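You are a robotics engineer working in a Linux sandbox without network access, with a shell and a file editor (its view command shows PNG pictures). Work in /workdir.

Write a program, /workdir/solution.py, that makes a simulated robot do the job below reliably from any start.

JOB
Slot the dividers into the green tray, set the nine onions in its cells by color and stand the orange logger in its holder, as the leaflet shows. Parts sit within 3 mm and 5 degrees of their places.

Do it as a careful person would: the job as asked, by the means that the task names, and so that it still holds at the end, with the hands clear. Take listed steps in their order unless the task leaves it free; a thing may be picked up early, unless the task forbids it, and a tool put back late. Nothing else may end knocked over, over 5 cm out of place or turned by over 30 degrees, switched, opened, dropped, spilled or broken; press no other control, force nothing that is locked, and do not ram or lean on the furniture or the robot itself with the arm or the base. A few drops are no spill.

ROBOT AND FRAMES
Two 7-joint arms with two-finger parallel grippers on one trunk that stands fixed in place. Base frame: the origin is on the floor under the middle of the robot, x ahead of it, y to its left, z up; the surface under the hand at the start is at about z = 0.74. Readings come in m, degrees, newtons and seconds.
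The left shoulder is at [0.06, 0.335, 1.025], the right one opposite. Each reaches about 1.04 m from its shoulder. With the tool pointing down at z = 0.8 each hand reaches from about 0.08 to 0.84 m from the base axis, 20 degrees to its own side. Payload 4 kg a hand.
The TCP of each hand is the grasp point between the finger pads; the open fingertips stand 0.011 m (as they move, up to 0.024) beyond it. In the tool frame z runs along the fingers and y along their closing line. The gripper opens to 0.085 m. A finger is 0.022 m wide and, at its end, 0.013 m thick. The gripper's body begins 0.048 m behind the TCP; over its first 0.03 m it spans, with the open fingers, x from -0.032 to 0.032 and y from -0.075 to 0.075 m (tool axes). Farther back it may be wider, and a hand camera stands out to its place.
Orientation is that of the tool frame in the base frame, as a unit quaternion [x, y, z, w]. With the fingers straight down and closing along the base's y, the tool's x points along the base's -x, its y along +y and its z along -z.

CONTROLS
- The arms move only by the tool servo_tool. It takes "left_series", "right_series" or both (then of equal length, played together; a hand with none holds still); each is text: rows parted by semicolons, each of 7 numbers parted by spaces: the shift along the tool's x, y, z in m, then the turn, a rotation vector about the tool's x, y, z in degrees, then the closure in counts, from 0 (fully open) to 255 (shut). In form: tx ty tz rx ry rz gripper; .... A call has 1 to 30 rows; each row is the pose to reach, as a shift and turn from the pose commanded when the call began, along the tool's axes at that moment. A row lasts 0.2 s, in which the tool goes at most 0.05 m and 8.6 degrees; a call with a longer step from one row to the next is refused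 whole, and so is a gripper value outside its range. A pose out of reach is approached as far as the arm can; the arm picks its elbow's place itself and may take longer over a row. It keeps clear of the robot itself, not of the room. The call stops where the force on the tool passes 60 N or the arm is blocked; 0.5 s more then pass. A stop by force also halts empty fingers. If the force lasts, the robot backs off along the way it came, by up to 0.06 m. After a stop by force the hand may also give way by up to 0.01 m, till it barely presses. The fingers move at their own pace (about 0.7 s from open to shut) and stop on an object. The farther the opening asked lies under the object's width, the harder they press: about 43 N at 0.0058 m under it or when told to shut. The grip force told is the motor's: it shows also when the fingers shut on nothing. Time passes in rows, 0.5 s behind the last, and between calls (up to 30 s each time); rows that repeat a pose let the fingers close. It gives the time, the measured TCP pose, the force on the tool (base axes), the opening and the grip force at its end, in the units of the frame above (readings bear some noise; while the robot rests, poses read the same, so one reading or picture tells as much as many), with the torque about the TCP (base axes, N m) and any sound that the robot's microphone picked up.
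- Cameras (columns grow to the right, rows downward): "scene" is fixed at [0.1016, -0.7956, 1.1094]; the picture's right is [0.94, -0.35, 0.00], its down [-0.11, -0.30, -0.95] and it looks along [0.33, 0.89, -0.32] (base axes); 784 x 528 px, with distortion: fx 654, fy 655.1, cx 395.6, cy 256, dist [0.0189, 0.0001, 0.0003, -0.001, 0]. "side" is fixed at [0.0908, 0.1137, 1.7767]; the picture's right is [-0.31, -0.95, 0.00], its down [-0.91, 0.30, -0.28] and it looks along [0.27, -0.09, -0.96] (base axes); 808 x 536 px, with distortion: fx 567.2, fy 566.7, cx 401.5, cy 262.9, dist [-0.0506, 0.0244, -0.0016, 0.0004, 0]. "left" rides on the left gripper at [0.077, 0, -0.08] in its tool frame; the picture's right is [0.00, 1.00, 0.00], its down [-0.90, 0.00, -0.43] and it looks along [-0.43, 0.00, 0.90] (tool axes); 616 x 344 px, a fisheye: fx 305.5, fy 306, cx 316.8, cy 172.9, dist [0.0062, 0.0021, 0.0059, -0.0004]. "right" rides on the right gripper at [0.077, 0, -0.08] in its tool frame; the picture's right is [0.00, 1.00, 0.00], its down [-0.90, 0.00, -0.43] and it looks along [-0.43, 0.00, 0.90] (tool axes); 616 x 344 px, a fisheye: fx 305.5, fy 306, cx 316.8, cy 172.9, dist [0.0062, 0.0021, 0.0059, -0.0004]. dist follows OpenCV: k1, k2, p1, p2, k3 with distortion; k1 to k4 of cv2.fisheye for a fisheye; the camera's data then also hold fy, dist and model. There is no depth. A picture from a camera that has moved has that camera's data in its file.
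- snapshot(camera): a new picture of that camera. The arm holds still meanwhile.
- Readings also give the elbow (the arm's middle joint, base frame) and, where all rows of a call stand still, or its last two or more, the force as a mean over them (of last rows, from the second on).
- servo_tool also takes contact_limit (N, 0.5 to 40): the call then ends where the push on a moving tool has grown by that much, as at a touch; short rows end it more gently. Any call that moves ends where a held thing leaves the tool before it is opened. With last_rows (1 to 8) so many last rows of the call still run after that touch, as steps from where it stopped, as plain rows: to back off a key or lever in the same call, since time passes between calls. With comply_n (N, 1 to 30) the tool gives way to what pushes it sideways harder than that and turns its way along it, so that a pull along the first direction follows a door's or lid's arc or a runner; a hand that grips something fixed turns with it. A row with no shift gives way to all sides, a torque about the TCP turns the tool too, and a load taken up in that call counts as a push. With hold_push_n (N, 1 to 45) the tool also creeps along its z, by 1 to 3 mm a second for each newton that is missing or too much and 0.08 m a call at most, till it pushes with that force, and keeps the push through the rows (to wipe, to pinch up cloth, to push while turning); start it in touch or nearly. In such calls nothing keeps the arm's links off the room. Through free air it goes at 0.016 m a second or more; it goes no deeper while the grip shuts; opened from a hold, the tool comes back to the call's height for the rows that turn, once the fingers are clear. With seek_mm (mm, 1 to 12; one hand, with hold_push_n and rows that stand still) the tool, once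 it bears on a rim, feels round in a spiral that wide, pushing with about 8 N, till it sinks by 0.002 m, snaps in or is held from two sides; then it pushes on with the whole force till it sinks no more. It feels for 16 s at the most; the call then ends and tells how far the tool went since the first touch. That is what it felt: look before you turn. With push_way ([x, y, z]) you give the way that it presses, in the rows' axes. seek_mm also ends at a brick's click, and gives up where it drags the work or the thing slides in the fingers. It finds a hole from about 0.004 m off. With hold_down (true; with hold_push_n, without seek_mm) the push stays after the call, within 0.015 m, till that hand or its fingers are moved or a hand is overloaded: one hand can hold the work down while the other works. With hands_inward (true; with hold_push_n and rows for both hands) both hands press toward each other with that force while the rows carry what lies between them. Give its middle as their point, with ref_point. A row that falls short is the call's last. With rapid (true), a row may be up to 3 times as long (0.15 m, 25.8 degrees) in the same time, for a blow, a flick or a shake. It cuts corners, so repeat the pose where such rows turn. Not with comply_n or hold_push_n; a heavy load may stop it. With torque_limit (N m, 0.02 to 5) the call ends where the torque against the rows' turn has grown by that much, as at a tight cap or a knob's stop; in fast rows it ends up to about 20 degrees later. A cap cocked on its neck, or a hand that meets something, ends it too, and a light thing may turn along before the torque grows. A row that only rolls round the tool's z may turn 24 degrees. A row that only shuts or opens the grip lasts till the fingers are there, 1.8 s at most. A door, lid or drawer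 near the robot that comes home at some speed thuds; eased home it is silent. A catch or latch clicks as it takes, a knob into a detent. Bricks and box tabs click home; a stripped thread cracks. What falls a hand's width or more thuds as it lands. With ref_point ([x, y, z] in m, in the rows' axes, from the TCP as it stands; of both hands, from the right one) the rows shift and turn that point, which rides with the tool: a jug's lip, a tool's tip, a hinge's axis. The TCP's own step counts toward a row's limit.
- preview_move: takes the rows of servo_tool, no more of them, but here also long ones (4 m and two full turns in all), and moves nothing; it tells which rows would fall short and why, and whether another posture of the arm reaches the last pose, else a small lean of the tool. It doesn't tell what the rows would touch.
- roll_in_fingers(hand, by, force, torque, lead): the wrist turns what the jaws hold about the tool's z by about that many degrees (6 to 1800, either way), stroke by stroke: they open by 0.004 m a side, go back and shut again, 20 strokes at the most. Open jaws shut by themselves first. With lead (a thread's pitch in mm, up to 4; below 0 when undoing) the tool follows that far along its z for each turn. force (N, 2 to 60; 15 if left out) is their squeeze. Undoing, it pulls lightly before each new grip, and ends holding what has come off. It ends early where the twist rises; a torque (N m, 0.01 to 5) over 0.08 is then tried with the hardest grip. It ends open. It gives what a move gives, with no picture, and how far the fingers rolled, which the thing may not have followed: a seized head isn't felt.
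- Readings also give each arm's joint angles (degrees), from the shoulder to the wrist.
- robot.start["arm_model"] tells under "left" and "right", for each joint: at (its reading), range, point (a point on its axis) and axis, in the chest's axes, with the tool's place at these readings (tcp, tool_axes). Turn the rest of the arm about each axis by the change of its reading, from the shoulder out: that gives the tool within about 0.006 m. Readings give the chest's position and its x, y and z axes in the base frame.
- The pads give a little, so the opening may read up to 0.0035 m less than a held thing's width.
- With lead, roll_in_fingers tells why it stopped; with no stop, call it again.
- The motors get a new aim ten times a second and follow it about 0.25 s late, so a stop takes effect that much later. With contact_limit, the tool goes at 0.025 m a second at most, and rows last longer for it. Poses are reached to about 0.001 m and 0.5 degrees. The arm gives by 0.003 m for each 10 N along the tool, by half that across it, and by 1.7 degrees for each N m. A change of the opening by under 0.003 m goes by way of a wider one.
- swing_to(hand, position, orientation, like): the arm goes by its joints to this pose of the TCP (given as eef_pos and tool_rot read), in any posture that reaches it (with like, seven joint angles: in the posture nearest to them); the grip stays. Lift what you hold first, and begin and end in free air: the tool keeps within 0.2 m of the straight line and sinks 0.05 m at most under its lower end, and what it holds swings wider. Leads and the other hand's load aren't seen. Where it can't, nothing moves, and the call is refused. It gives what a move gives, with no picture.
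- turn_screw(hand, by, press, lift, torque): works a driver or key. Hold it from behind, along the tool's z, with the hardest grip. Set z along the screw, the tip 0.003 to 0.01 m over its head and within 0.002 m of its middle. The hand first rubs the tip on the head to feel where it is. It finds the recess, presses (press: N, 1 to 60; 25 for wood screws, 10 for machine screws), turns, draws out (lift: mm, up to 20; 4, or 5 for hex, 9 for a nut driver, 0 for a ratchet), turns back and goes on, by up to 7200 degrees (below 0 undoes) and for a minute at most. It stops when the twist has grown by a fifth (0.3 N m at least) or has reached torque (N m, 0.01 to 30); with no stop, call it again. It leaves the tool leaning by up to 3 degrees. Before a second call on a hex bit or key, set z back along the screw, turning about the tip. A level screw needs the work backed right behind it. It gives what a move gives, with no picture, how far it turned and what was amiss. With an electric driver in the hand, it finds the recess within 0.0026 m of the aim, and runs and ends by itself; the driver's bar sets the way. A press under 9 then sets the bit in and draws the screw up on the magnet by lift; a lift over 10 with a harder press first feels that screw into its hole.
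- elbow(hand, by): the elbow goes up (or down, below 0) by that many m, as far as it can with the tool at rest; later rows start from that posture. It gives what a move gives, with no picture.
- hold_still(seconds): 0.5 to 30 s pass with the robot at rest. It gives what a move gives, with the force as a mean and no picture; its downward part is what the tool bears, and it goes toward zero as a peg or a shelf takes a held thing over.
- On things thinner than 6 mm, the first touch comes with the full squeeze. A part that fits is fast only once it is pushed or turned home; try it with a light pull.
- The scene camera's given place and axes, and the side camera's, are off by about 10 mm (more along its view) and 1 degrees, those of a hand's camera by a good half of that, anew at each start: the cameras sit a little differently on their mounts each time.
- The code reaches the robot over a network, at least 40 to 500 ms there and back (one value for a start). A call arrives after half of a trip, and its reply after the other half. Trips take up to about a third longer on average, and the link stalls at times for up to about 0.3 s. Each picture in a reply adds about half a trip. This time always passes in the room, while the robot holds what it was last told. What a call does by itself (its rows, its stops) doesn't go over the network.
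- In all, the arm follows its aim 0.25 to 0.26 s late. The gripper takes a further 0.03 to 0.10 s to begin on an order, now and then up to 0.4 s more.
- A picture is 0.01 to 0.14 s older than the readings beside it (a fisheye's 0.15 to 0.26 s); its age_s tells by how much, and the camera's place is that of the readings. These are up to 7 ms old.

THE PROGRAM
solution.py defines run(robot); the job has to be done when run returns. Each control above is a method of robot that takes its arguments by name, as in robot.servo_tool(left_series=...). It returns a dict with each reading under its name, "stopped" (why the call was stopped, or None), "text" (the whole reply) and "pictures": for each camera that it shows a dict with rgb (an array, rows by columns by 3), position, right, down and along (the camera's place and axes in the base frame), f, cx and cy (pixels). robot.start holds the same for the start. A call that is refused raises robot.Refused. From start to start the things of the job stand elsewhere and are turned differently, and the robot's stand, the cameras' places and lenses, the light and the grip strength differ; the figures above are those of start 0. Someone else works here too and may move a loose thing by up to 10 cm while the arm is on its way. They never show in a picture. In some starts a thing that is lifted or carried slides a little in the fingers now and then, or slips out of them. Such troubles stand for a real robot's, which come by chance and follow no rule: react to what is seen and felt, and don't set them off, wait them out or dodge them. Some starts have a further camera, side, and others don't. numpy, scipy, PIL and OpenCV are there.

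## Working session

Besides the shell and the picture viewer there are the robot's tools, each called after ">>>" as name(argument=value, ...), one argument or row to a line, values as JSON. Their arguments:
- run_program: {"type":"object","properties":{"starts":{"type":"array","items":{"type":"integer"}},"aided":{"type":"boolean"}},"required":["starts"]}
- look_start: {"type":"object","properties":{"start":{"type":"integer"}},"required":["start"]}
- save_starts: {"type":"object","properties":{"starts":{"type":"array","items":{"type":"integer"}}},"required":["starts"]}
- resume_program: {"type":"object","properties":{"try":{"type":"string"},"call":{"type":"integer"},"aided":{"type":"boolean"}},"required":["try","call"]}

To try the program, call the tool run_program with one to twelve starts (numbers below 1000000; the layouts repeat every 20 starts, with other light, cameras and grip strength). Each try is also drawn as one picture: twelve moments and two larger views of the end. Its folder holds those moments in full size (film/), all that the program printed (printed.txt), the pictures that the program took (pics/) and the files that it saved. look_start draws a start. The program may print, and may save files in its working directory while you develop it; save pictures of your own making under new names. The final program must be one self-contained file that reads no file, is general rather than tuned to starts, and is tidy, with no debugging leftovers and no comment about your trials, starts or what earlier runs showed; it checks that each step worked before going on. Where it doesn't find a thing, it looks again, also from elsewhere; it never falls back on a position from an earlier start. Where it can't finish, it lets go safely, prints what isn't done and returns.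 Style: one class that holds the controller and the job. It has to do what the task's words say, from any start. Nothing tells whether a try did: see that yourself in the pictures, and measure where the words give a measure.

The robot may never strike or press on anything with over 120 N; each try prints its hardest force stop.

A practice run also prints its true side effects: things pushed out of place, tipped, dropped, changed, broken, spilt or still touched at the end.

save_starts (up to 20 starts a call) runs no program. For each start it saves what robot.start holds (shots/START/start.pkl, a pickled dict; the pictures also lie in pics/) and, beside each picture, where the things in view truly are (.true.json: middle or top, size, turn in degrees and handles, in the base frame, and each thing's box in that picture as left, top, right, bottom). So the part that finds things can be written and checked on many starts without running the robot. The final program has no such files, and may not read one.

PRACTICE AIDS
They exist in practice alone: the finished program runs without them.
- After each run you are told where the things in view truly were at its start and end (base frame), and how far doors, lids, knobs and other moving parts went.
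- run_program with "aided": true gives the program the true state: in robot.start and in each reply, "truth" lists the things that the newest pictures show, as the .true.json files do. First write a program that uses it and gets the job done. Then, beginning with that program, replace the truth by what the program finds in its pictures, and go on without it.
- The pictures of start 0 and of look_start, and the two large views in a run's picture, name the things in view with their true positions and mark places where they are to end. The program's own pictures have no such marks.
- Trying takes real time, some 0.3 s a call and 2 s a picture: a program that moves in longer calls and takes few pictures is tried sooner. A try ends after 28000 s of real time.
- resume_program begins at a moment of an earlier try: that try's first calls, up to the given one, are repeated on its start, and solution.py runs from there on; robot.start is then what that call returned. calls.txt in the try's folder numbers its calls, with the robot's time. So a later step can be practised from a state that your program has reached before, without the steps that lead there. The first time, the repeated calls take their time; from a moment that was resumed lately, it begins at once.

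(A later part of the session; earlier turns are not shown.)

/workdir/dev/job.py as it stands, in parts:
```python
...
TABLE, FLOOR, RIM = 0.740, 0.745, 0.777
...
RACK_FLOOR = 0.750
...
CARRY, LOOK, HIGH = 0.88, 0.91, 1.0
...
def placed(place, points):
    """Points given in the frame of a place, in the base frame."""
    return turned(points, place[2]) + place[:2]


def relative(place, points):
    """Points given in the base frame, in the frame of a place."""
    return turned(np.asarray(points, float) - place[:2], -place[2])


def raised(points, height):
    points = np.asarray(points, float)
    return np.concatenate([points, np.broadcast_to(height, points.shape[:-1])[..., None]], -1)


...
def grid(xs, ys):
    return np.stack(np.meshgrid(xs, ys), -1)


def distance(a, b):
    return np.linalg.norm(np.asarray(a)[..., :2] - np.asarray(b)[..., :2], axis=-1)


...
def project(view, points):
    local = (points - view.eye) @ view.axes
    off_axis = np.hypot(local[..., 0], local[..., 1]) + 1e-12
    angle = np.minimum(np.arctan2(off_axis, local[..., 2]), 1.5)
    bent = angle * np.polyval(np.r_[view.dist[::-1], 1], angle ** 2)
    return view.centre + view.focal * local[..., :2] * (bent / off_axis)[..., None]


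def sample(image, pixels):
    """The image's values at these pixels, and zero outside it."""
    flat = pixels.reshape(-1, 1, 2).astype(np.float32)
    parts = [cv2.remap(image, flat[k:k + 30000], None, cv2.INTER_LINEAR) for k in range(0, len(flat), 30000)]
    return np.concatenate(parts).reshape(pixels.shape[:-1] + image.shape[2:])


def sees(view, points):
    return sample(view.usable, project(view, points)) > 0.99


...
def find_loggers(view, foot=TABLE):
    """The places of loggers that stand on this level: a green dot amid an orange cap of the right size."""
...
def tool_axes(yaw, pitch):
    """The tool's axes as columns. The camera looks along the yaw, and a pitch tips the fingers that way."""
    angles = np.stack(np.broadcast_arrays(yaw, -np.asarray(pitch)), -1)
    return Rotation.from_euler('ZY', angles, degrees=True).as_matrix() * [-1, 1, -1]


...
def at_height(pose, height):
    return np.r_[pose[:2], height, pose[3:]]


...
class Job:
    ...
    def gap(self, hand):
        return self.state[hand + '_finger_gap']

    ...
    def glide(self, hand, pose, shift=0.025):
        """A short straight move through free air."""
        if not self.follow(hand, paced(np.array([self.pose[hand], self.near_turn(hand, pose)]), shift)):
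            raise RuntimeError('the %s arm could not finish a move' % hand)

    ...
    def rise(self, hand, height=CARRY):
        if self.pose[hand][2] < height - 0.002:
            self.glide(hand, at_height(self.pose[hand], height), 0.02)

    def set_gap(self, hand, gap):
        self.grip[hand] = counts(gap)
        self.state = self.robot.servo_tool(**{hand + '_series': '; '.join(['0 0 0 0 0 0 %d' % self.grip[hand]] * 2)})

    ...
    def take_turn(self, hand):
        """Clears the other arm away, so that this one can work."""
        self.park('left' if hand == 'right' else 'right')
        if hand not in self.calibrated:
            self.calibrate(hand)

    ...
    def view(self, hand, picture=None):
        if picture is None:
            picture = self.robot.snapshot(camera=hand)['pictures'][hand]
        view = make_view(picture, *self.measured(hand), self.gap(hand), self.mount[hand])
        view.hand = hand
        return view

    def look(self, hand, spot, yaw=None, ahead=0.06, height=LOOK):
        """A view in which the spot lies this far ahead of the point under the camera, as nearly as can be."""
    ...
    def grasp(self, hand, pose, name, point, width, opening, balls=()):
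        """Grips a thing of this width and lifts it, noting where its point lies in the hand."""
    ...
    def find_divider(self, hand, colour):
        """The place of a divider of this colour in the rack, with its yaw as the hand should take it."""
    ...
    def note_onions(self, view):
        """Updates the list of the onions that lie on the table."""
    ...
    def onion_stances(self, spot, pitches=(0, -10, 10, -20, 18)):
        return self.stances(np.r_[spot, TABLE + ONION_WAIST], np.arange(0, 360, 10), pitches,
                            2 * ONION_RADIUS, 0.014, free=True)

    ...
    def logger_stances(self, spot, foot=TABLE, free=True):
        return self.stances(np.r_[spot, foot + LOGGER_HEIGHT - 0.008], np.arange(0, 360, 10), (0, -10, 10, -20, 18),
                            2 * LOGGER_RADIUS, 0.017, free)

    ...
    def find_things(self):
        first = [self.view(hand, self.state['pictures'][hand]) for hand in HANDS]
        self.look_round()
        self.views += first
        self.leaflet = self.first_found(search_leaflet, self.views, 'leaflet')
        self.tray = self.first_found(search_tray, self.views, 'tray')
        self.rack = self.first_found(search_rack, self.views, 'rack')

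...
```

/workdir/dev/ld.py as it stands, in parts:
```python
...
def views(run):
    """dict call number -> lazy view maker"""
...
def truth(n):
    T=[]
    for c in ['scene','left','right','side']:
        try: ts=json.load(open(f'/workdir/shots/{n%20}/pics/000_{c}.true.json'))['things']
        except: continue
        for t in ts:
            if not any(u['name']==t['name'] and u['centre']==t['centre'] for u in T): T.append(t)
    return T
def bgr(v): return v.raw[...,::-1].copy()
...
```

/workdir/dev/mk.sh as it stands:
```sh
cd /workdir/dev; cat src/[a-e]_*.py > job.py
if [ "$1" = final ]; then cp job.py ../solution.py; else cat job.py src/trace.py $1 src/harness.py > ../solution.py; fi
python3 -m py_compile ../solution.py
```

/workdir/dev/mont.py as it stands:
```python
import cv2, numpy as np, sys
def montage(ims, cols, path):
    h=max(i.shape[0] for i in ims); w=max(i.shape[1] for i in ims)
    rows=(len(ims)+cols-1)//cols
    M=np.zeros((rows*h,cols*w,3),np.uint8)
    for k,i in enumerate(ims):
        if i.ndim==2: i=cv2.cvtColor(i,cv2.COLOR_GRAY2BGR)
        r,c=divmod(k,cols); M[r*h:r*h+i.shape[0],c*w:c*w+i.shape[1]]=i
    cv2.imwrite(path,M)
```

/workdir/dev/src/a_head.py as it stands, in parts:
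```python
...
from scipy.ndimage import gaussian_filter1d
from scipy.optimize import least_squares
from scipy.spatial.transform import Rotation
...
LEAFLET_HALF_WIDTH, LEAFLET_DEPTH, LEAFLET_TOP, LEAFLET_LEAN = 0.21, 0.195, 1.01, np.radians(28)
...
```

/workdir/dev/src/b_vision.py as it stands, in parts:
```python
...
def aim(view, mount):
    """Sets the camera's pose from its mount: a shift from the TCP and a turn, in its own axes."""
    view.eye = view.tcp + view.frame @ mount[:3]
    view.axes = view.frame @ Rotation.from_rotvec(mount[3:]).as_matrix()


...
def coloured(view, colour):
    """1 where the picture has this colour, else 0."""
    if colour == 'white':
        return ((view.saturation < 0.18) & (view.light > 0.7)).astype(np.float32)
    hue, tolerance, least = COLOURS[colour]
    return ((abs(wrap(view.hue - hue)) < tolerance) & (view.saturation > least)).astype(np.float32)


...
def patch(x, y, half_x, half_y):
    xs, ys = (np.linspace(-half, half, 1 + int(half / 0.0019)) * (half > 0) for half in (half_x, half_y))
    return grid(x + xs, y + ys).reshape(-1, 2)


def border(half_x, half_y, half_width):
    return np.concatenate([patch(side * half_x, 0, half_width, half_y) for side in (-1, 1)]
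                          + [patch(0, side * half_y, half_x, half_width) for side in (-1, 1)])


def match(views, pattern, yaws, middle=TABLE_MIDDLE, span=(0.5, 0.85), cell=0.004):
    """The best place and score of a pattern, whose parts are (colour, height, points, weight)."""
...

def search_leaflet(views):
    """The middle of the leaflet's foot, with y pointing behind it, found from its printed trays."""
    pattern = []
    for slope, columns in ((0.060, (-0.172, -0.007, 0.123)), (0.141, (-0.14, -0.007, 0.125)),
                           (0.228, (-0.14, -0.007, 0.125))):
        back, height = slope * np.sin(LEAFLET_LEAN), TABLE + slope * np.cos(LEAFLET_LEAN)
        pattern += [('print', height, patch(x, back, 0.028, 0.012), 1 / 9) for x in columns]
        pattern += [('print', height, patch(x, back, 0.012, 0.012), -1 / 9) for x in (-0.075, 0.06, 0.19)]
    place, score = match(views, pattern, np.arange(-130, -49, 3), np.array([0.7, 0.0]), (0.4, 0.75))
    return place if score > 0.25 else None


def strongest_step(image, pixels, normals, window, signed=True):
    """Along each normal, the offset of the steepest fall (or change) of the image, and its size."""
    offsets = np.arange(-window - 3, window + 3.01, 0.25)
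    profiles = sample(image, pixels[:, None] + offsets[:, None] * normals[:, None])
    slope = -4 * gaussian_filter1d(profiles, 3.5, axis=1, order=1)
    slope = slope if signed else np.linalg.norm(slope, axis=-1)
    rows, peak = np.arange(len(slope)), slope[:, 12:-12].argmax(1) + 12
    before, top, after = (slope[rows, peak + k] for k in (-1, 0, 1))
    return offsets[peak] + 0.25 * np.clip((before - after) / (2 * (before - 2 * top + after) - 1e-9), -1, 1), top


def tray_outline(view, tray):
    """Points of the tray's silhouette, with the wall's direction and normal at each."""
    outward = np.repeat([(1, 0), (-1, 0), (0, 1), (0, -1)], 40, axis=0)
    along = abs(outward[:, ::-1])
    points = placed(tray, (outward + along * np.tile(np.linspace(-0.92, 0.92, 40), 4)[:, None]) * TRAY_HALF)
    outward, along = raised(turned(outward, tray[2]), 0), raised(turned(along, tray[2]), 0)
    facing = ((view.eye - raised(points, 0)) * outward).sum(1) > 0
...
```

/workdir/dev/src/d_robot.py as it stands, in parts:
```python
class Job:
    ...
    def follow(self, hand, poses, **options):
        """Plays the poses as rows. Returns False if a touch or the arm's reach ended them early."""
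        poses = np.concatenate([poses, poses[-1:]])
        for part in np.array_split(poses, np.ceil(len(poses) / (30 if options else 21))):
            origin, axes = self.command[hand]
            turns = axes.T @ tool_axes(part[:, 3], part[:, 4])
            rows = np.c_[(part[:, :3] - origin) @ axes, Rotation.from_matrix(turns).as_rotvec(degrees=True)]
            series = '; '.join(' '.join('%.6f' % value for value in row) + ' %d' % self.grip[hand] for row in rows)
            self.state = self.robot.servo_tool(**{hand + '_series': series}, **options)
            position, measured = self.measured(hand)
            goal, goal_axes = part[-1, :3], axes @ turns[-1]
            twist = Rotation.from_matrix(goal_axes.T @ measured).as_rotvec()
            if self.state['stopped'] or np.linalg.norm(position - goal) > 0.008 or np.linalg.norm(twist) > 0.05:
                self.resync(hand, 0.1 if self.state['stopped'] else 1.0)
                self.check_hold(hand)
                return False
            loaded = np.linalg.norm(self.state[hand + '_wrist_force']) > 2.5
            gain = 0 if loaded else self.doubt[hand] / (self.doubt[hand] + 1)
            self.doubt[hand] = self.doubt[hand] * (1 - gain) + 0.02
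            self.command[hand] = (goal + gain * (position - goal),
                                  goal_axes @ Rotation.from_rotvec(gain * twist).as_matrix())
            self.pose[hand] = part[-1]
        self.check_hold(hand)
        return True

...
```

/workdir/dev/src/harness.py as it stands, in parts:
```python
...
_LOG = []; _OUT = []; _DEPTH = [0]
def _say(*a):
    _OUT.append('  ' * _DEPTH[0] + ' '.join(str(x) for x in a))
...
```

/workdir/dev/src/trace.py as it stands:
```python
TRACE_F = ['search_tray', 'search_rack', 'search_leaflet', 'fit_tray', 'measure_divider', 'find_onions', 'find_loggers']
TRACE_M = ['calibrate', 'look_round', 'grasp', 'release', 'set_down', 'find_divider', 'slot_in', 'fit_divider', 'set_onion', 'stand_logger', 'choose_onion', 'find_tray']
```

View /workdir/view/a.png

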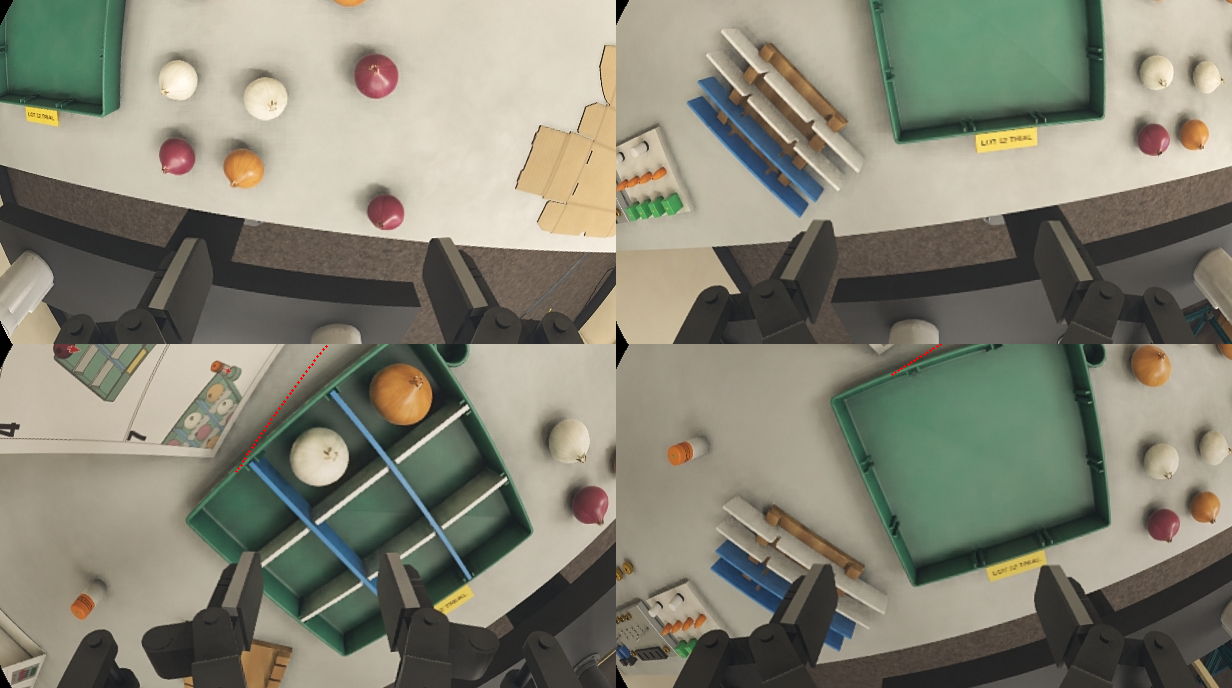

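```bash
cd /workdir/dev; cat > t15.py <<'EOF'
from ld import *
from scipy.optimize import minimize
def plane(lt,d,a,xs,ss):
    g=grid(xs,ss); return raised(placed(lt,np.stack([g[...,0],d+g[...,1]*np.sin(a)],-1)),0)+np.stack([0*g[...,0],0*g[...,0],TABLE+g[...,1]*np.cos(a)],-1)
xs=np.arange(-.23,.23,.002); ss=np.arange(.31,-.02,-.002); ims=[]
for run in ('008_start3','008_start8','009_start14','009_start17','009_start18'):
    n=int(run.split('start')[1]); t=[t for t in truth(n) if t['name']=='leaflet' and abs(t['centre'][1])<.4][0]; lt=np.r_[placed(np.r_[t['centre'][:2],t['yaw']],[0,-.0965]),t['yaw']]
    o,get=views(run); V=[get(k) for k in list(o)[:30]]
    P=plane(lt,0,np.radians(28),xs,ss); V=[v for v in V if sees(v,P).mean()>.15 and (relative(lt,v.eye[:2])[1]<(v.eye[2]-TABLE)*.53-.12)]
    for v in V: v.g=cv2.GaussianBlur(v.rgb[...,1]-v.rgb[...,0],(0,0),1)
    def cost(q):
        P=plane(lt,q[0]*1e-3,np.radians(q[1]),xs[15:-15],ss[15:-15]); W=np.array([sees(v,P) for v in V]); G=np.array([sample(v.g,project(v,P)) for v in V])
        m=(G*W).sum(0)/np.maximum(W.sum(0),1); return (((G-m)**2)*W).sum()/(W.sum(0)-1).clip(0).sum()
    r=minimize(cost,[10,28],method='Nelder-Mead',options=dict(initial_simplex=[[10,28],[20,28],[10,31]],xatol=.2,fatol=1e-7)); print(run,len(V),r.x,r.fun)
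    P=plane(lt,r.x[0]*1e-3,np.radians(r.x[1]),xs,ss); W=np.array([sees(v,P) for v in V])[...,None]; G=np.array([sample(v.rgb,project(v,P)) for v in V])
    ims.append(cv2.resize(((G*W).sum(0)/np.maximum(W.sum(0),1)*190).clip(0,255).astype(np.uint8)[...,::-1],None,fx=2,fy=2))
montage(ims,3,'../view/a.png')
EOF
python3 t15.py
```

```text
008_start3 9 [-2.5535 29.8519] 0.0002442141558582004
008_start8 10 [-5.2824 30.618 ] 0.00018229321982170358
009_start14 8 [-3.2425 29.4576] 0.0001795434395030193
009_start17 9 [ 0.1103 28.4091] 0.0005843643709821005
009_start18 7 [-3.1536 30.2701] 0.00022267584518560353
```

View /workdir/view/a.png

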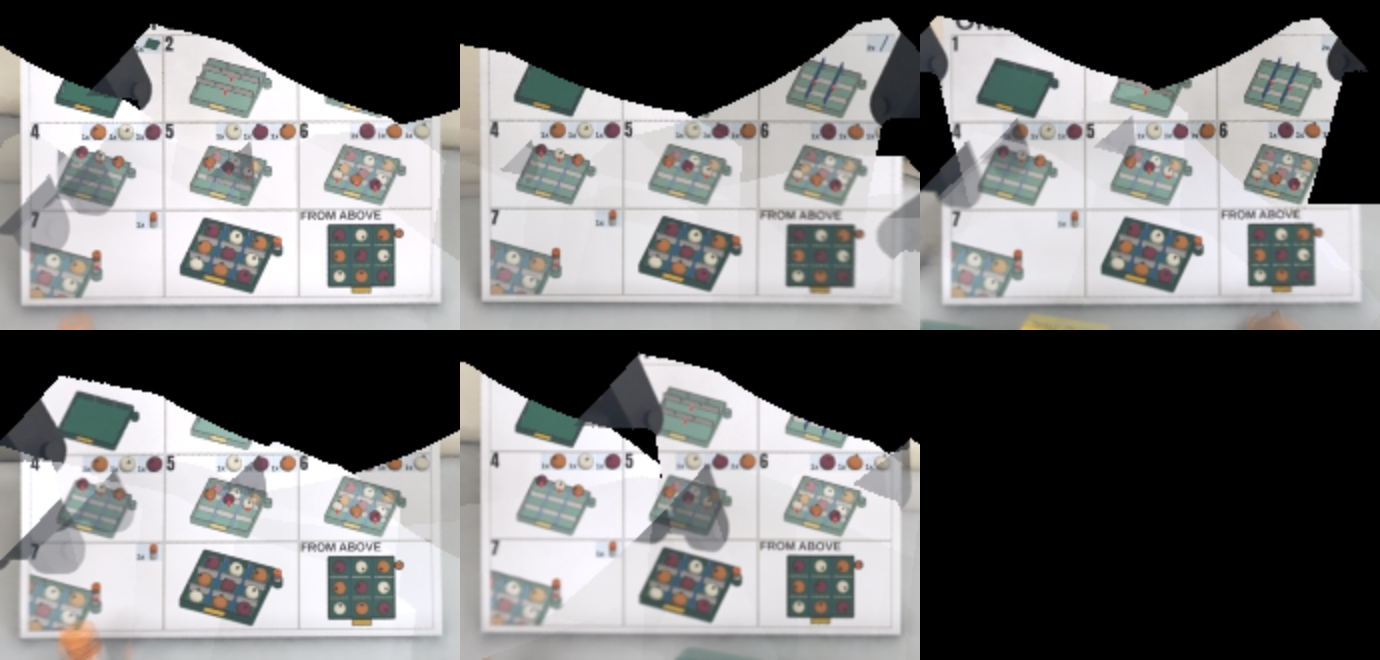

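```bash
cd /workdir/dev; python3 - <<'EOF'
s=open('src/b_vision.py').read()
i=s.index('def search_leaflet'); j=s.index('def strongest_step')
s=s[:i]+'''def search_leaflet(views):
    """The middle of the leaflet's foot, with y pointing behind it, found from its printed trays."""
    pattern = []
    for x, slope, _, _ in LEAFLET_ICONS:
        back, height = slope * np.sin(LEAFLET_LEAN), TABLE + slope * np.cos(LEAFLET_LEAN)
        pattern += [('print', height, patch(x, back, 0.028, 0.012), 1 / 9),
                    ('print', height, patch(x + 0.066, back, 0.012, 0.012), -1 / 9)]
    place, score = match(views, pattern, np.arange(-130, -49, 3), np.array([0.7, 0.0]), (0.4, 0.75))
    return fit_leaflet(views, place) if score > 0.25 else None


def fit_leaflet(views, guess):
    """The leaflet's place at which its printed trays stand out best from the paper round them."""
    inner = np.concatenate([patch(*icon) for icon in LEAFLET_ICONS])[::3]
    outer = np.concatenate([border(half_x + 0.009, half_y + 0.005, 0.004) + (x, slope)
                            for x, slope, half_x, half_y in LEAFLET_ICONS])[::3]
    prints = [cv2.GaussianBlur(coloured(view, 'print') * view.usable, (0, 0), 1.5) for view in views]

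    def ink(place, points):
        spots = raised(placed(place, points * [1, np.sin(LEAFLET_LEAN)]), TABLE + points[:, 1] * np.cos(LEAFLET_LEAN))
        pixels = [project(view, spots) for view in views]
        return (sum(sample(image, where).sum() for image, where in zip(prints, pixels))
                / (1 + sum(sample(view.usable, where).sum() for view, where in zip(views, pixels))))

    return minimize(lambda place: ink(place, outer) - ink(place, inner), guess, method='Nelder-Mead',
                    options={'initial_simplex': guess + np.diag([0.015, 0.015, 4, 0])[:, :3], 'maxfev': 120}).x


'''+s[j:]
open('src/b_vision.py','w').write(s)
s=open('src/a_head.py').read()
s=s.replace("np.radians(28)\n","""np.radians(30)
# The trays printed on the leaflet: across it, up its slope, half their width and half their height.
LEAFLET_ICONS = ([(x, slope, 0.034, 0.024) for x in (-0.133, 0.0, 0.133) for slope in (0.135, 0.223)]
                 + [(-0.168, 0.040, 0.030, 0.024), (0.0, 0.055, 0.042, 0.029), (0.131, 0.055, 0.034, 0.031)])
""").replace("import least_squares","import least_squares, minimize")
open('src/a_head.py','w').write(s)
EOF
sh mk.sh; cat > t16.py <<'EOF'
from ld import *
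import time
def plane(lt,xs,ss,a=np.radians(30)):
    g=grid(xs,ss); return raised(placed(lt,np.stack([g[...,0],g[...,1]*np.sin(a)],-1)),TABLE+g[...,1]*np.cos(a))
ims=[]
for d in sorted(glob.glob('/workdir/runs/00[89]_*')):
    run=d.split('/')[-1]; n=int(run.split('start')[1]); t=[t for t in truth(n) if t['name']=='leaflet' and abs(t['centre'][1])<.4]
    o,get=views(run); V=[get(k) for k in list(o)[:6]]
    m=[v.mount for v in V]
    for v in V: aim(v,np.r_[(np.array(json.load(open(v.path[:-4]+'.json'))['position'])-v.tcp)@v.frame,0,0,0])
    t0=time.time(); a=search_leaflet(V); t0=time.time()-t0
    for v,x in zip(V,m): aim(v,x)
    b=fit_leaflet(V,a)
    lt=np.r_[placed(np.r_[t[0]['centre'][:2],t[0]['yaw']],[0,-.0995]),t[0]['yaw']] if t else b
    e=lambda p: np.r_[relative(lt,p[:2])*1e3,p[2]-lt[2]].round(1)
    print(n,b,e(a),e(b) if t else '',round(t0,1))
    if n in (10,11,12,13,15,16,19,7):
        V=[get(k) for k in list(o)[:30]]; P=plane(b,np.arange(-.23,.23,.0014),np.arange(.19,-.02,-.0014))
        V=[v for v in V if sees(v,P).mean()>.15 and (relative(b,v.eye[:2])[1]<(v.eye[2]-TABLE)*.53-.12)]
        W=np.array([sees(v,P) for v in V])[...,None]; G=np.array([sample(v.rgb,project(v,P)) for v in V])
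        ims.append(((G*W).sum(0)/np.maximum(W.sum(0),1)*190).clip(0,255).astype(np.uint8)[...,::-1])
montage(ims,4,'../view/a.png')
EOF
python3 t16.py
```

```text
3 [  0.6201   0.1255 -82.9938] [ 1.2 -0.  -0.5] [3.5 0.4 0. ] 1.3
5 [   0.6326    0.2762 -100.8986] [ 6.8 -2.2  0.1]  1.3
6 [  0.6687   0.23   -87.0348] [-4.2  8.4 -0.2]  1.3
7 [  0.7448  -0.0079 -96.5755] [ 9.4 -2.1  3.1]  1.3
8 [  0.6344  -0.0236 -96.6319] [-7.2 -9.2 -0.6] [ 2.2 -1.4 -0.6] 1.3
9 [  0.6635   0.1164 -91.1809] [ 9.7  2.9 -0. ] [ 1.4 -1.  -0.2] 1.3
10 [  0.7297   0.0004 -78.1208] [ 2.7 -4.   2.1]  1.3
11 [   0.6536    0.0303 -103.0335] [-5.9  7.6 -0.5]  1.4
12 [  0.7019   0.0208 -93.3479] [-3.7  9.7  1.1]  1.3
13 [  0.6271   0.0611 -93.6818] [-5.3  0.8  0.1]  1.6
14 [  0.5694  -0.023  -89.9791] [ 6.5 -1.4 -0.5] [ 3.  -1.1  0. ] 1.4
15 [  0.6841   0.1795 -92.0275] [-5.5 -0.2  0.5]  1.4
16 [  0.709    0.1637 -84.3381] [-8.5 -2.9 -1. ]  1.4
17 [  0.6639   0.0876 -90.4564] [-3.8  0.1 -0.7] [ 4.2 -1.5  0.5] 1.3
18 [  0.61     0.1591 -86.0723] [ 8.4  1.8 -1.3] [ 2.3  0.9 -1.1] 1.4
19 [   0.7048   -0.0065 -100.9161] [-1.9 -0.2  1.4]  1.4
```

View /workdir/view/a.png

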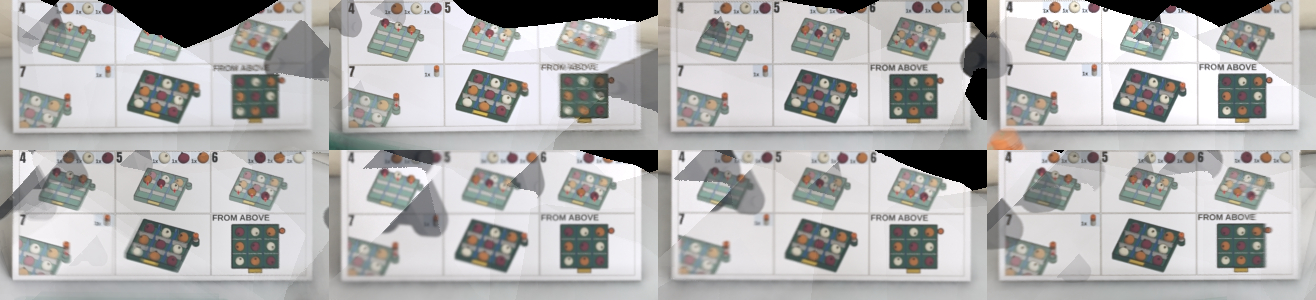

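```bash
cd /workdir/dev; cat > x3.py <<'EOF'
def EXPERIMENT(j):
    j.find_things(); j.take_turn('left'); j.take_turn('right'); j.leaflet = fit_leaflet(j.views, j.leaflet)
    for view in j.views: j.note_onions(view)
    def drop(hand, pose, h, name, spot):
        j.glide(hand, at_height(pose, pose[2] + h)); j.held[hand] = None; j.set_gap(hand, j.gap(hand) + 0.012); j.robot.hold_still(seconds=3); j.rise(hand)
        j.set_gap(hand, 0.085); j.look(hand, spot, pose[3], 0.10)
        T = [t for t in _LOG[-1][2]['truth'] if name in t['name']]
        t = min(T, key=lambda t: distance(t['centre'], spot)); _say('DROP', name, h, np.round((t['centre'] - np.r_[spot, TABLE]) * 1e3), {k: v for k, v in t.items() if k not in ('name', 'centre', 'box')})
    for k, h in enumerate((0.03, 0.03, 0.03, 0.06, 0.06, 0.11)):
        onion = sorted(j.onions, key=lambda o: distance(o.spot, [0.42, -0.25]))[0]
        pose = j.onion_stances(onion.spot, (0,))['right', 0][1]
        j.set_gap('right', 0.066); j.note_onions(j.look('right', onion.spot, pose[3], height=CARRY))
        new = min(j.onions, key=lambda o: distance(o.spot, onion.spot)); pose[:2] = new.spot
        j.grasp('right', pose, 'onion', np.r_[new.spot, TABLE], 2 * new.radius, 0.066)
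        drop('right', pose, h, new.colour + ' onion', new.spot)
        j.onions.remove(new)
    j.take_turn('left')
    spot = next(s for v in j.views for s in find_loggers(v))
    for h in (0.03, 0.03, 0.05):
        pose = j.logger_stances(spot)['left', 0][1]; seen = find_loggers(j.look('left', spot, pose[3], 0.04))
        if not seen: break
        spot = pose[:2] = seen[0]; j.grasp('left', pose, 'logger', np.r_[spot, TABLE], 0.024, 0.04); drop('left', pose, h, 'logger', spot)
    for colour, h in (('white', 0.03), ('blue', 0.03), ('blue', 0.05), ('white', 0.05), ('blue', 0.10), ('white', 0.10)):
        place = j.find_divider('left', colour); pose = np.r_[place[:2], 0.784, place[2], 0]
        j.grasp('left', pose, 'divider', np.r_[place[:2], RACK_FLOOR], 0.004, 0.02); drop('left', pose, h, colour + ' divider', place[:2])
EOF
sh mk.sh x3.py
```

```text
(no output)
```

>>> run_program(
  starts=[12,17],
  aided=true,
)

```text
start 12: the program ran to its end; ended at 119 s after 52 calls; force stops 0; side effects: none; picture: runs/010_start12/film.png
truly, at the start (base frame, m): trial tray middle [0.45, 0.041, 0.758], turned -88.0 degrees; white divider middle [0.473, 0.293, 0.766], turned 7.0 degrees; blue divider middle [0.464, 0.364, 0.766], turned 7.0 degrees; white divider middle [0.477, 0.257, 0.766], turned 7.0 degrees; blue divider middle [0.469, 0.329, 0.766], turned 7.0 degrees; humidity logger middle [0.651, 0.166, 0.769], turned 119.0 degrees; small white onion middle [0.426, -0.266, 0.761], turned 3.0 degrees; small brown onion middle [0.609, -0.229, 0.762], turned -98.0 degrees; small red onion middle [0.31, -0.156, 0.761], turned -42.0 degrees; small brown onion middle [0.557, -0.148, 0.762], turned -4.0 degrees; small red onion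 middle [0.495, -0.469, 0.761], turned -75.0 degrees; small white onion middle [0.516, -0.304, 0.761], turned 166.0 degrees; small red onion middle [0.436, -0.353, 0.761], turned -25.0 degrees; small white onion middle [0.404, -0.19, 0.761], turned 151.0 degrees; small brown onion middle [0.348, -0.272, 0.762], turned 65.0 degrees; wooden comb stand middle [0.471, 0.311, 0.75], turned -83.0 degrees
truly, at the end (base frame, m): trial tray middle [0.45, 0.041, 0.758], turned -88.0 degrees; white divider middle [0.473, 0.293, 0.766], turned 7.0 degrees; blue divider middle [0.464, 0.364, 0.766], turned 7.0 degrees; white divider middle [0.477, 0.257, 0.766], turned 7.0 degrees; blue divider middle [0.469, 0.329, 0.766], turned 7.0 degrees; humidity logger middle [0.651, 0.166, 0.769], turned 119.0 degrees; small white onion middle [0.402, -0.267, 0.761], turned 60.0 degrees; small brown onion middle [0.609, -0.229, 0.762], turned -98.0 degrees; small red onion middle [0.31, -0.156, 0.761], turned -42.0 degrees; small brown onion middle [0.557, -0.148, 0.762], turned -4.0 degrees; small red onion middle [0.495, -0.469, 0.761], turned -75.0 degrees; small white onion middle [0.516, -0.304, 0.761], turned 166.0 degrees; small red onion middle [0.436, -0.353, 0.761], turned -25.0 degrees; small white onion middle [0.404, -0.19, 0.761], turned 151.0 degrees; small brown onion middle [0.348, -0.272, 0.762], turned 65.0 degrees; driver module middle [0.364, 0.571, 0.764], turned -90.0 degrees
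truly, parts that move: brown mailer left inner wall turns from 90 (shut) to 0 (open) degrees: 0 at the start, 0 to 0 on the way, 0 at the end
CRASH ValueError('The truth value of an array with more than one element is ambiguous. Use a.any() or a.all()') ['  File "solution.py", line 1113, in EXPERIMENT', '    j.onions.remove(new)']
calls 53 secs 137 fails []

start 17: the program ran to its end; ended at 125 s after 52 calls; force stops 0; side effects: none; picture: runs/010_start17/film.png
truly, at the start (base frame, m): trial tray middle [0.45, 0.075, 0.758], turned -91.0 degrees; white divider middle [0.484, 0.305, 0.766], turned 6.0 degrees; blue divider middle [0.476, 0.376, 0.766], turned 6.0 degrees; white divider middle [0.488, 0.269, 0.766], turned 6.0 degrees; blue divider middle [0.48, 0.34, 0.766], turned 6.0 degrees; humidity logger middle [0.627, 0.196, 0.769], turned -143.0 degrees; small white onion middle [0.474, -0.236, 0.761], turned -122.0 degrees; small brown onion middle [0.564, -0.295, 0.762], turned -104.0 degrees; small red onion middle [0.383, -0.118, 0.761], turned 157.0 degrees; small brown onion middle [0.589, -0.116, 0.762], turned -13.0 degrees; small red onion middle [0.367, -0.298, 0.761], turned -99.0 degrees; small white onion middle [0.642, -0.21, 0.761], turned 172.0 degrees; small red onion middle [0.447, -0.374, 0.761], turned -83.0 degrees; small white onion middle [0.509, -0.112, 0.761], turned 157.0 degrees; small brown onion middle [0.381, -0.208, 0.762], turned -55.0 degrees; leaflet middle [0.765, 0.09, 0.873], turned -91.0 degrees
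truly, at the end (base frame, m): trial tray middle [0.45, 0.075, 0.758], turned -91.0 degrees; white divider middle [0.484, 0.305, 0.766], turned 6.0 degrees; blue divider middle [0.476, 0.376, 0.766], turned 6.0 degrees; white divider middle [0.488, 0.269, 0.766], turned 6.0 degrees; blue divider middle [0.48, 0.34, 0.766], turned 6.0 degrees; humidity logger middle [0.627, 0.196, 0.769], turned -143.0 degrees; small white onion middle [0.473, -0.229, 0.761], turned -120.0 degrees; small brown onion middle [0.564, -0.295, 0.762], turned -104.0 degrees; small red onion middle [0.383, -0.118, 0.761], turned 157.0 degrees; small brown onion middle [0.589, -0.116, 0.762], turned -13.0 degrees; small red onion middle [0.367, -0.298, 0.761], turned -99.0 degrees; small white onion middle [0.642, -0.21, 0.761], turned 172.0 degrees; small red onion middle [0.447, -0.374, 0.761], turned -83.0 degrees; small white onion middle [0.509, -0.112, 0.761], turned 157.0 degrees; small brown onion middle [0.381, -0.208, 0.762], turned -55.0 degrees; air nozzle middle [0.469, 0.621, 0.763], turned 180.0 degrees
truly, parts that move: brown mailer left inner wall turns from 90 (shut) to 0 (open) degrees: 0 at the start, 0 to 0 on the way, 0 at the end
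CRASH ValueError('The truth value of an array with more than one element is ambiguous. Use a.any() or a.all()') ['  File "solution.py", line 1113, in EXPERIMENT', '    j.onions.remove(new)']
calls 53 secs 138 fails []
```

```bash
cd /workdir/dev; sed -i 's/        j.onions.remove(new)/        j.onions = [o for o in j.onions if o is not new]/' x3.py; sh mk.sh x3.py; grep DROP ../runs/010*/trace.txt | cut -c1-250
```

```text
../runs/010_start12/trace.txt:DROP white onion 0.03 [-24.  -2.  21.] {'size': [0.046, 0.046, 0.041], 'yaw': 60.0, 'tilt': 33, 'foot_top_z': [0.727, 0.796]}
../runs/010_start17/trace.txt:DROP white onion 0.03 [-1.  6. 21.] {'size': [0.046, 0.046, 0.041], 'yaw': -120.0, 'tilt': 0, 'foot_top_z': [0.74, 0.781]}
```

>>> run_program(
  starts=[12],
  aided=true,
)

```text
start 12: the program ran to its end; ended at 222 s after 113 calls; force stops 0; side effects: trial white0 is still touched; picture: runs/011_start12/film.png
truly, at the start (base frame, m): trial tray middle [0.45, 0.041, 0.758], turned -88.0 degrees; white divider middle [0.473, 0.293, 0.766], turned 7.0 degrees; blue divider middle [0.464, 0.364, 0.766], turned 7.0 degrees; white divider middle [0.477, 0.257, 0.766], turned 7.0 degrees; blue divider middle [0.469, 0.329, 0.766], turned 7.0 degrees; humidity logger middle [0.651, 0.166, 0.769], turned 119.0 degrees; small white onion middle [0.426, -0.266, 0.761], turned 3.0 degrees; small brown onion middle [0.609, -0.229, 0.762], turned -98.0 degrees; small red onion middle [0.31, -0.156, 0.761], turned -42.0 degrees; small brown onion middle [0.557, -0.148, 0.762], turned -4.0 degrees; small red onion middle [0.495, -0.469, 0.761], turned -75.0 degrees; small white onion middle [0.516, -0.304, 0.761], turned 166.0 degrees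; small red onion middle [0.436, -0.353, 0.761], turned -25.0 degrees; small white onion middle [0.404, -0.19, 0.761], turned 151.0 degrees; small brown onion middle [0.348, -0.272, 0.762], turned 65.0 degrees; wooden comb stand middle [0.471, 0.311, 0.75], turned -83.0 degrees
truly, at the end (base frame, m): trial tray middle [0.45, 0.041, 0.758], turned -88.0 degrees; white divider middle [0.473, 0.293, 0.766], turned 7.0 degrees; blue divider middle [0.464, 0.364, 0.766], turned 7.0 degrees; white divider middle [0.477, 0.257, 0.766], turned 7.0 degrees; blue divider middle [0.469, 0.329, 0.766], turned 7.0 degrees; humidity logger middle [0.651, 0.166, 0.769], turned 119.0 degrees; small white onion middle [0.405, -0.266, 0.886], turned 78.0 degrees; small brown onion middle [0.609, -0.229, 0.762], turned -98.0 degrees; small red onion middle [0.31, -0.156, 0.761], turned -42.0 degrees; small brown onion middle [0.557, -0.148, 0.762], turned -4.0 degrees; small red onion middle [0.495, -0.469, 0.761], turned -75.0 degrees; small white onion middle [0.516, -0.304, 0.761], turned 166.0 degrees; small red onion middle [0.436, -0.353, 0.761], turned -25.0 degrees; small white onion middle [0.431, -0.207, 0.76], turned 121.0 degrees; small brown onion middle [0.348, -0.272, 0.762], turned 65.0 degrees; driver module middle [0.364, 0.571, 0.764], turned -90.0 degrees
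truly, parts that move: brown mailer left inner wall turns from 90 (shut) to 0 (open) degrees: 0 at the start, 0 to 0 on the way, 0 at the end
CRASH RuntimeError('the right arm could not finish a move') ['    ~~~~~~~~~~^^^^^^^^^^^^^^^^^^^^^^^^^^^^^^^^^^^^^^^^^^^^^^^^', '  File "solution.py", line 612, in glide']
calls 114 secs 233 fails ["'the right arm could not finish a move')"]
```

```bash
cd /workdir/dev; grep DROP ../runs/011*/trace.txt | cut -c1-250; grep -B9 -m1 'Traceback' ../runs/011_start12/trace.txt | cut -c1-200; cat > t17.py <<'EOF'
from ld import *
o,get=views('011_start12'); ns=list(o); montage([bgr(get(n)) for n in ns[-6:]],2,'../view/a.png')
EOF
python3 t17.py
```

```text
DROP white onion 0.03 [-16. -14.  20.] {'size': [0.046, 0.046, 0.041], 'yaw': 39.0, 'tilt': 42, 'foot_top_z': [0.723, 0.797]}
DROP white onion 0.03 [ 4. -6. 21.] {'size': [0.046, 0.046, 0.041], 'yaw': 149.0, 'tilt': 0, 'foot_top_z': [0.74, 0.781]}
DROP white onion 0.03 [-7. 13. 20.] {'size': [0.046, 0.046, 0.041], 'yaw': 77.0, 'tilt': 46, 'foot_top_z': [0.729, 0.792]}
DROP white onion 0.06 [ 23. -10.  20.] {'size': [0.046, 0.046, 0.041], 'yaw': 121.0, 'tilt': 42, 'foot_top_z': [0.723, 0.797]}
> grasp(right, [  0.4033  -0.2658   0.7735 190.       0.    ], onion, [ 0.4033 -0.2658  0.74  ], 0.0453, 0.066)
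  #107 r t211 [0.3857, -0.2696, 0.879] F [-0.06, 0.21, 0.0] M [-0.01, -0.03, -0.02] gap 0.066 J [ -8  19 -22 121  10  41 -11] 
  #108 r t212 [0.4035, -0.2668, 0.879] F [-0.7, -0.5, 0.0] M [0.01, 0.0, -0.01] gap 0.066 J [ -7  21 -22 118  11  43 -11] 
  #109 r t214 [0.4034, -0.2656, 0.8131] F [0.1, -0.1, -0.5] M [-0.03, 0.03, 0.0] gap 0.066 J [ -3  29 -17 122  16  31 -16] 
  #110 r t217 [0.4019, -0.2659, 0.7701] F [0.9, 0.2, -0.8] M [-0.03, 0.0, -0.01] gap 0.066 J [  1  35 -13 124  19  22 -19] 
  #111 r t218 [0.402, -0.2655, 0.7704] F [0.1, -0.18, 0.21] M [0.0, -0.01, 0.02] gap 0.0461 J [  1  35 -12 124  19  22 -20] 
  #112 r t220 [0.4032, -0.2655, 0.8042] F [-0.3, 0.0, 0.2] M [0.01, 0.01, -0.02] gap 0.0461 J [ -1  30 -16 123  17  29 -17] 
  #113 r t222 [0.4042, -0.2654, 0.8963] F [-0.1, 0.2, -1.0] M [-0.02, 0.01, 0.0] gap 0.0461 J [ -6  19 -21 116  10  46 -11] 
! grasp RuntimeError('the right arm could not finish a move')
Traceback (most recent call last):
```

View /workdir/view/a.png

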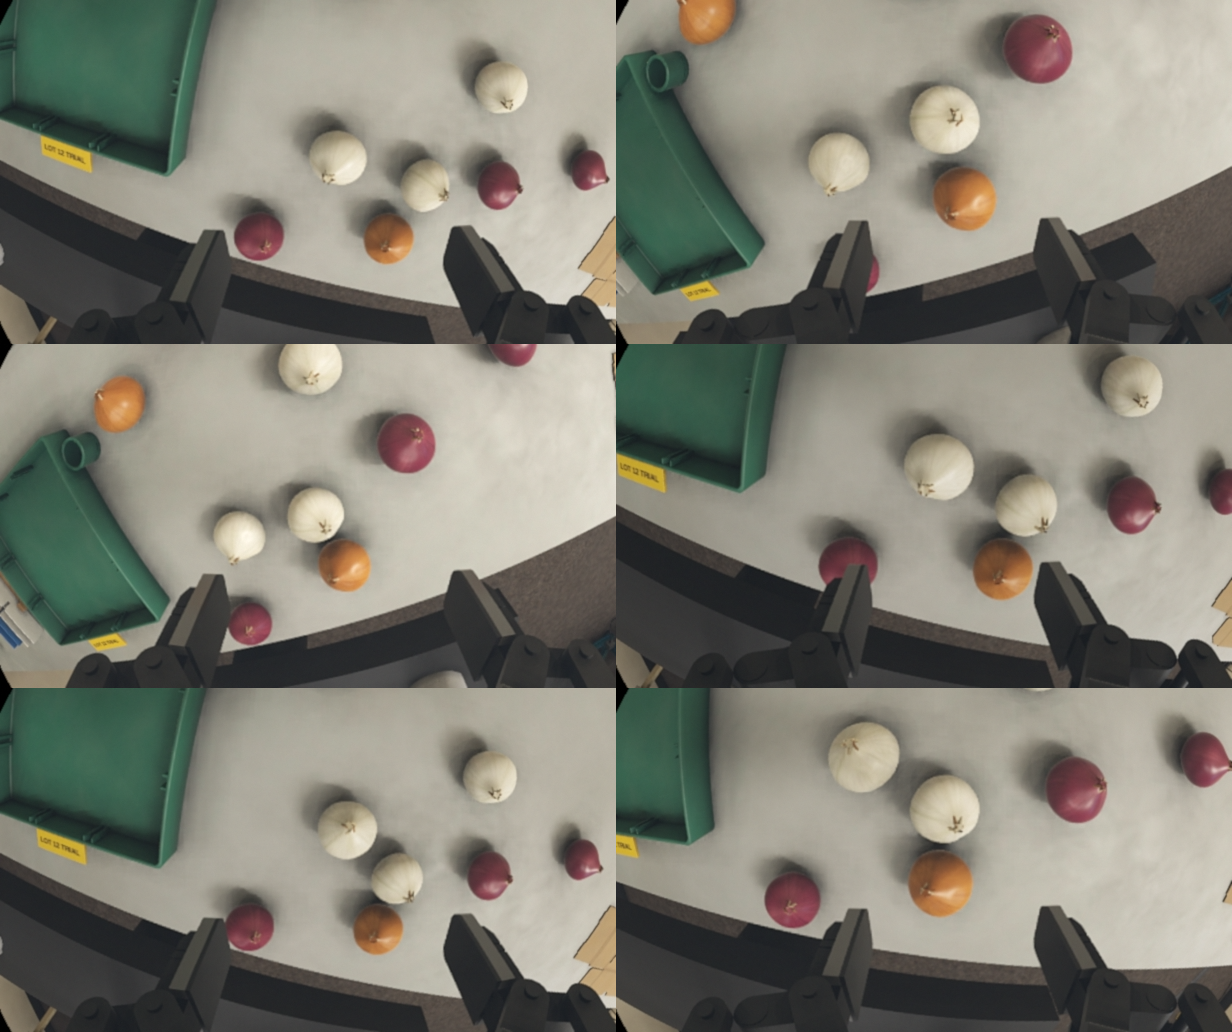

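```bash
cd /workdir/dev; python3 - <<'EOF'
import pickle
L=pickle.load(open('/workdir/runs/011_start12/log.pkl','rb'))
for i in (110,112,113):
    n,k,r=L[i]; s=k['right_series'].split(';'); print(i,len(s),s[0],s[-1],{a:b for a,b in k.items() if a!='right_series'}); print(r['text'][:420].replace('\n',' | '))
print([s.split()[2] for s in L[113][1]['right_series'].split(';')])
print(L[113][2].keys())
EOF
```

```text
110 11 -0.000020 0.000022 0.004125 -0.047779 0.026147 -0.032184 57  -0.000002 0.000054 0.041741 -0.047779 0.026147 -0.032184 57 {'contact_limit': 5}
clock: 216.6 | left_eef_pos: [0.3515, 0.5627, 0.9605] | left_tool_rot: [0.945, 0.327, 0.001, 0.001] | left_wrist_force: [0.3, -0.2, 0.0] | left_moment: [0.01, -0.01, 0.02] | left_finger_gap: 0.0852 | left_gripper_force: 0.0 | left_joint angles: [-41.8, 14.4, -3.4, 106.8, 0.8, 58.8, -0.1] | left_elbow: [0.1338, 0.4024, 1.4312] | right_eef_pos: [0.4019, -0.2659, 0.7701] | right_tool_rot: [0.996, 0.085, -0.003, -0.003] | right_wrist_force: [
112 7 0.000208 0.000012 -0.003467 -0.049095 0.041196 -0.032184 255  0.000185 -0.000014 -0.033244 -0.049095 0.041196 -0.032184 255 {}
clock: 219.9 | left_eef_pos: [0.3515, 0.5627, 0.9605] | left_tool_rot: [0.945, 0.327, 0.001, 0.001] | left_wrist_force: [0.4, 0.1, -0.3] | left_moment: [0.0, 0.0, 0.05] | left_finger_gap: 0.0852 | left_gripper_force: 0.1 | left_joint angles: [-41.7, 14.4, -3.4, 106.8, 0.8, 58.8, -0.1] | left_elbow: [0.1338, 0.4024, 1.4312] | right_eef_pos: [0.4032, -0.2655, 0.8042] | right_tool_rot: [0.996, 0.085, -0.002, 0.001] | right_wrist_force: [-0.3
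113 7 0.000000 0.000044 -0.008180 0.012415 0.031414 -0.032184 255  -0.000054 0.000054 -0.091083 0.012415 0.031414 -0.032184 255 {}
clock: 221.9 | left_eef_pos: [0.3515, 0.5627, 0.9605] | left_tool_rot: [0.945, 0.327, 0.001, 0.001] | left_wrist_force: [0.2, -0.5, 0.2] | left_moment: [-0.01, 0.0, -0.01] | left_finger_gap: 0.0852 | left_gripper_force: 0.0 | left_joint angles: [-41.7, 14.4, -3.4, 106.8, 0.8, 58.8, -0.1] | left_elbow: [0.1338, 0.4024, 1.4312] | right_eef_pos: [0.4042, -0.2654, 0.8963] | right_tool_rot: [0.996, 0.085, -0.002, 0.001] | right_wrist_force: [-
['-0.008180', '-0.024761', '-0.045486', '-0.066212', '-0.082792', '-0.091083', '-0.091083']
dict_keys(['stopped', 'text', 'clock', 'left_eef_pos', 'left_tool_rot', 'left_wrist_force', 'left_moment', 'left_finger_gap', 'left_gripper_force', 'left_joint angles', 'left_elbow', 'right_eef_pos', 'right_tool_rot', 'right_wrist_force', 'right_moment', 'right_finger_gap', 'right_gripper_force', 'right_joint angles', 'right_elbow', "right joints allow a turn about the tool's z of", 'chest position', 'chest axes', 'truth', 'pictures'])
```

```bash
cd /workdir/dev; python3 - <<'EOF'
s=open('src/d_robot.py').read()
s=s.replace("goal, goal_axes = part[-1, :3], axes @ turns[-1]","goal, goal_axes = part[-1, :3], tool_axes(*part[-1, 3:])")
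open('src/d_robot.py','w').write(s)
EOF
cat > x3.py <<'EOF'
def EXPERIMENT(j):
    j.find_things(); j.take_turn('left'); j.take_turn('right'); j.leaflet = fit_leaflet(j.views, j.leaflet)
    for view in j.views: j.note_onions(view)
    def drop(hand, pose, h, name, spot, tilt=0, turn=0):
        j.glide(hand, pose + [0, 0, h, turn, tilt]); j.held[hand] = None; j.set_gap(hand, j.gap(hand) + 0.012); j.robot.hold_still(seconds=3); j.rise(hand)
        j.set_gap(hand, 0.085); j.look(hand, spot, pose[3], 0.10)
        T = [t for t in _LOG[-1][2]['truth'] if name in t['name']]
        t = min(T, key=lambda t: distance(t['centre'], spot)); _say('DROP', name, h, tilt, np.round((t['centre'] - np.r_[spot, TABLE]) * 1e3), {k: v for k, v in t.items() if k not in ('name', 'centre', 'box', 'size')})
        return t
    for k, (h, tilt) in enumerate(((0.03, 0), (0.03, 0), (0.03, 0), (0.008, -10), (0.008, -20), (0.008, -25), (0.012, -35), (0.05, -50), (0.11, 0))):
        onion = sorted(j.onions, key=lambda o: (o.colour != ('red', 'brown', 'white')[k % 3], distance(o.spot, [0.45, -0.25])))[0]
        pose = j.onion_stances(onion.spot, (0,))['right', 0][1]
        j.set_gap('right', 0.066); j.note_onions(j.look('right', onion.spot, pose[3], height=CARRY))
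        new = min(j.onions, key=lambda o: distance(o.spot, onion.spot)); pose[:2] = new.spot
        j.grasp('right', pose, 'onion', np.r_[new.spot, TABLE], 2 * new.radius, 0.066)
        t = drop('right', pose, h, new.colour + ' onion', new.spot, tilt)
        j.look('right', np.array(t['centre'][:2]), None, height=CARRY)
        j.onions = [o for o in j.onions if o is not new]; new.colour = 'x'; new.spot = np.array(t['centre'][:2]); j.onions.append(new)
    j.take_turn('left')
    for colour, h in (('white', 0.03), ('blue', 0.03), ('blue', 0.05), ('white', 0.05), ('blue', 0.10), ('white', 0.10)):
        try:
            place = j.find_divider('left', colour); pose = np.r_[place[:2], 0.784, place[2], 0]
            j.grasp('left', pose, 'divider', np.r_[place[:2], RACK_FLOOR], 0.004, 0.02); drop('left', pose, h, colour + ' divider', place[:2])
        except RuntimeError: j.rise('left')
    spot = next(s for v in j.views for s in find_loggers(v))
    for h, tilt in ((0.03, 0), (0.03, 0), (0.05, 0), (0.02, -35)):
        pose = j.logger_stances(spot)['left', 0][1]; seen = find_loggers(j.look('left', spot, pose[3], 0.04))
        if not seen: break
        spot = pose[:2] = seen[0]; j.grasp('left', pose, 'logger', np.r_[spot, TABLE], 0.024, 0.04); t = drop('left', pose, h, 'logger', spot, tilt); spot = np.array(t['centre'][:2])
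    for yaw in (-60, 0, 60): j.look('left', spot, pose[3] + yaw, 0.05)
EOF
sh mk.sh x3.py
```

```text
(no output)
```

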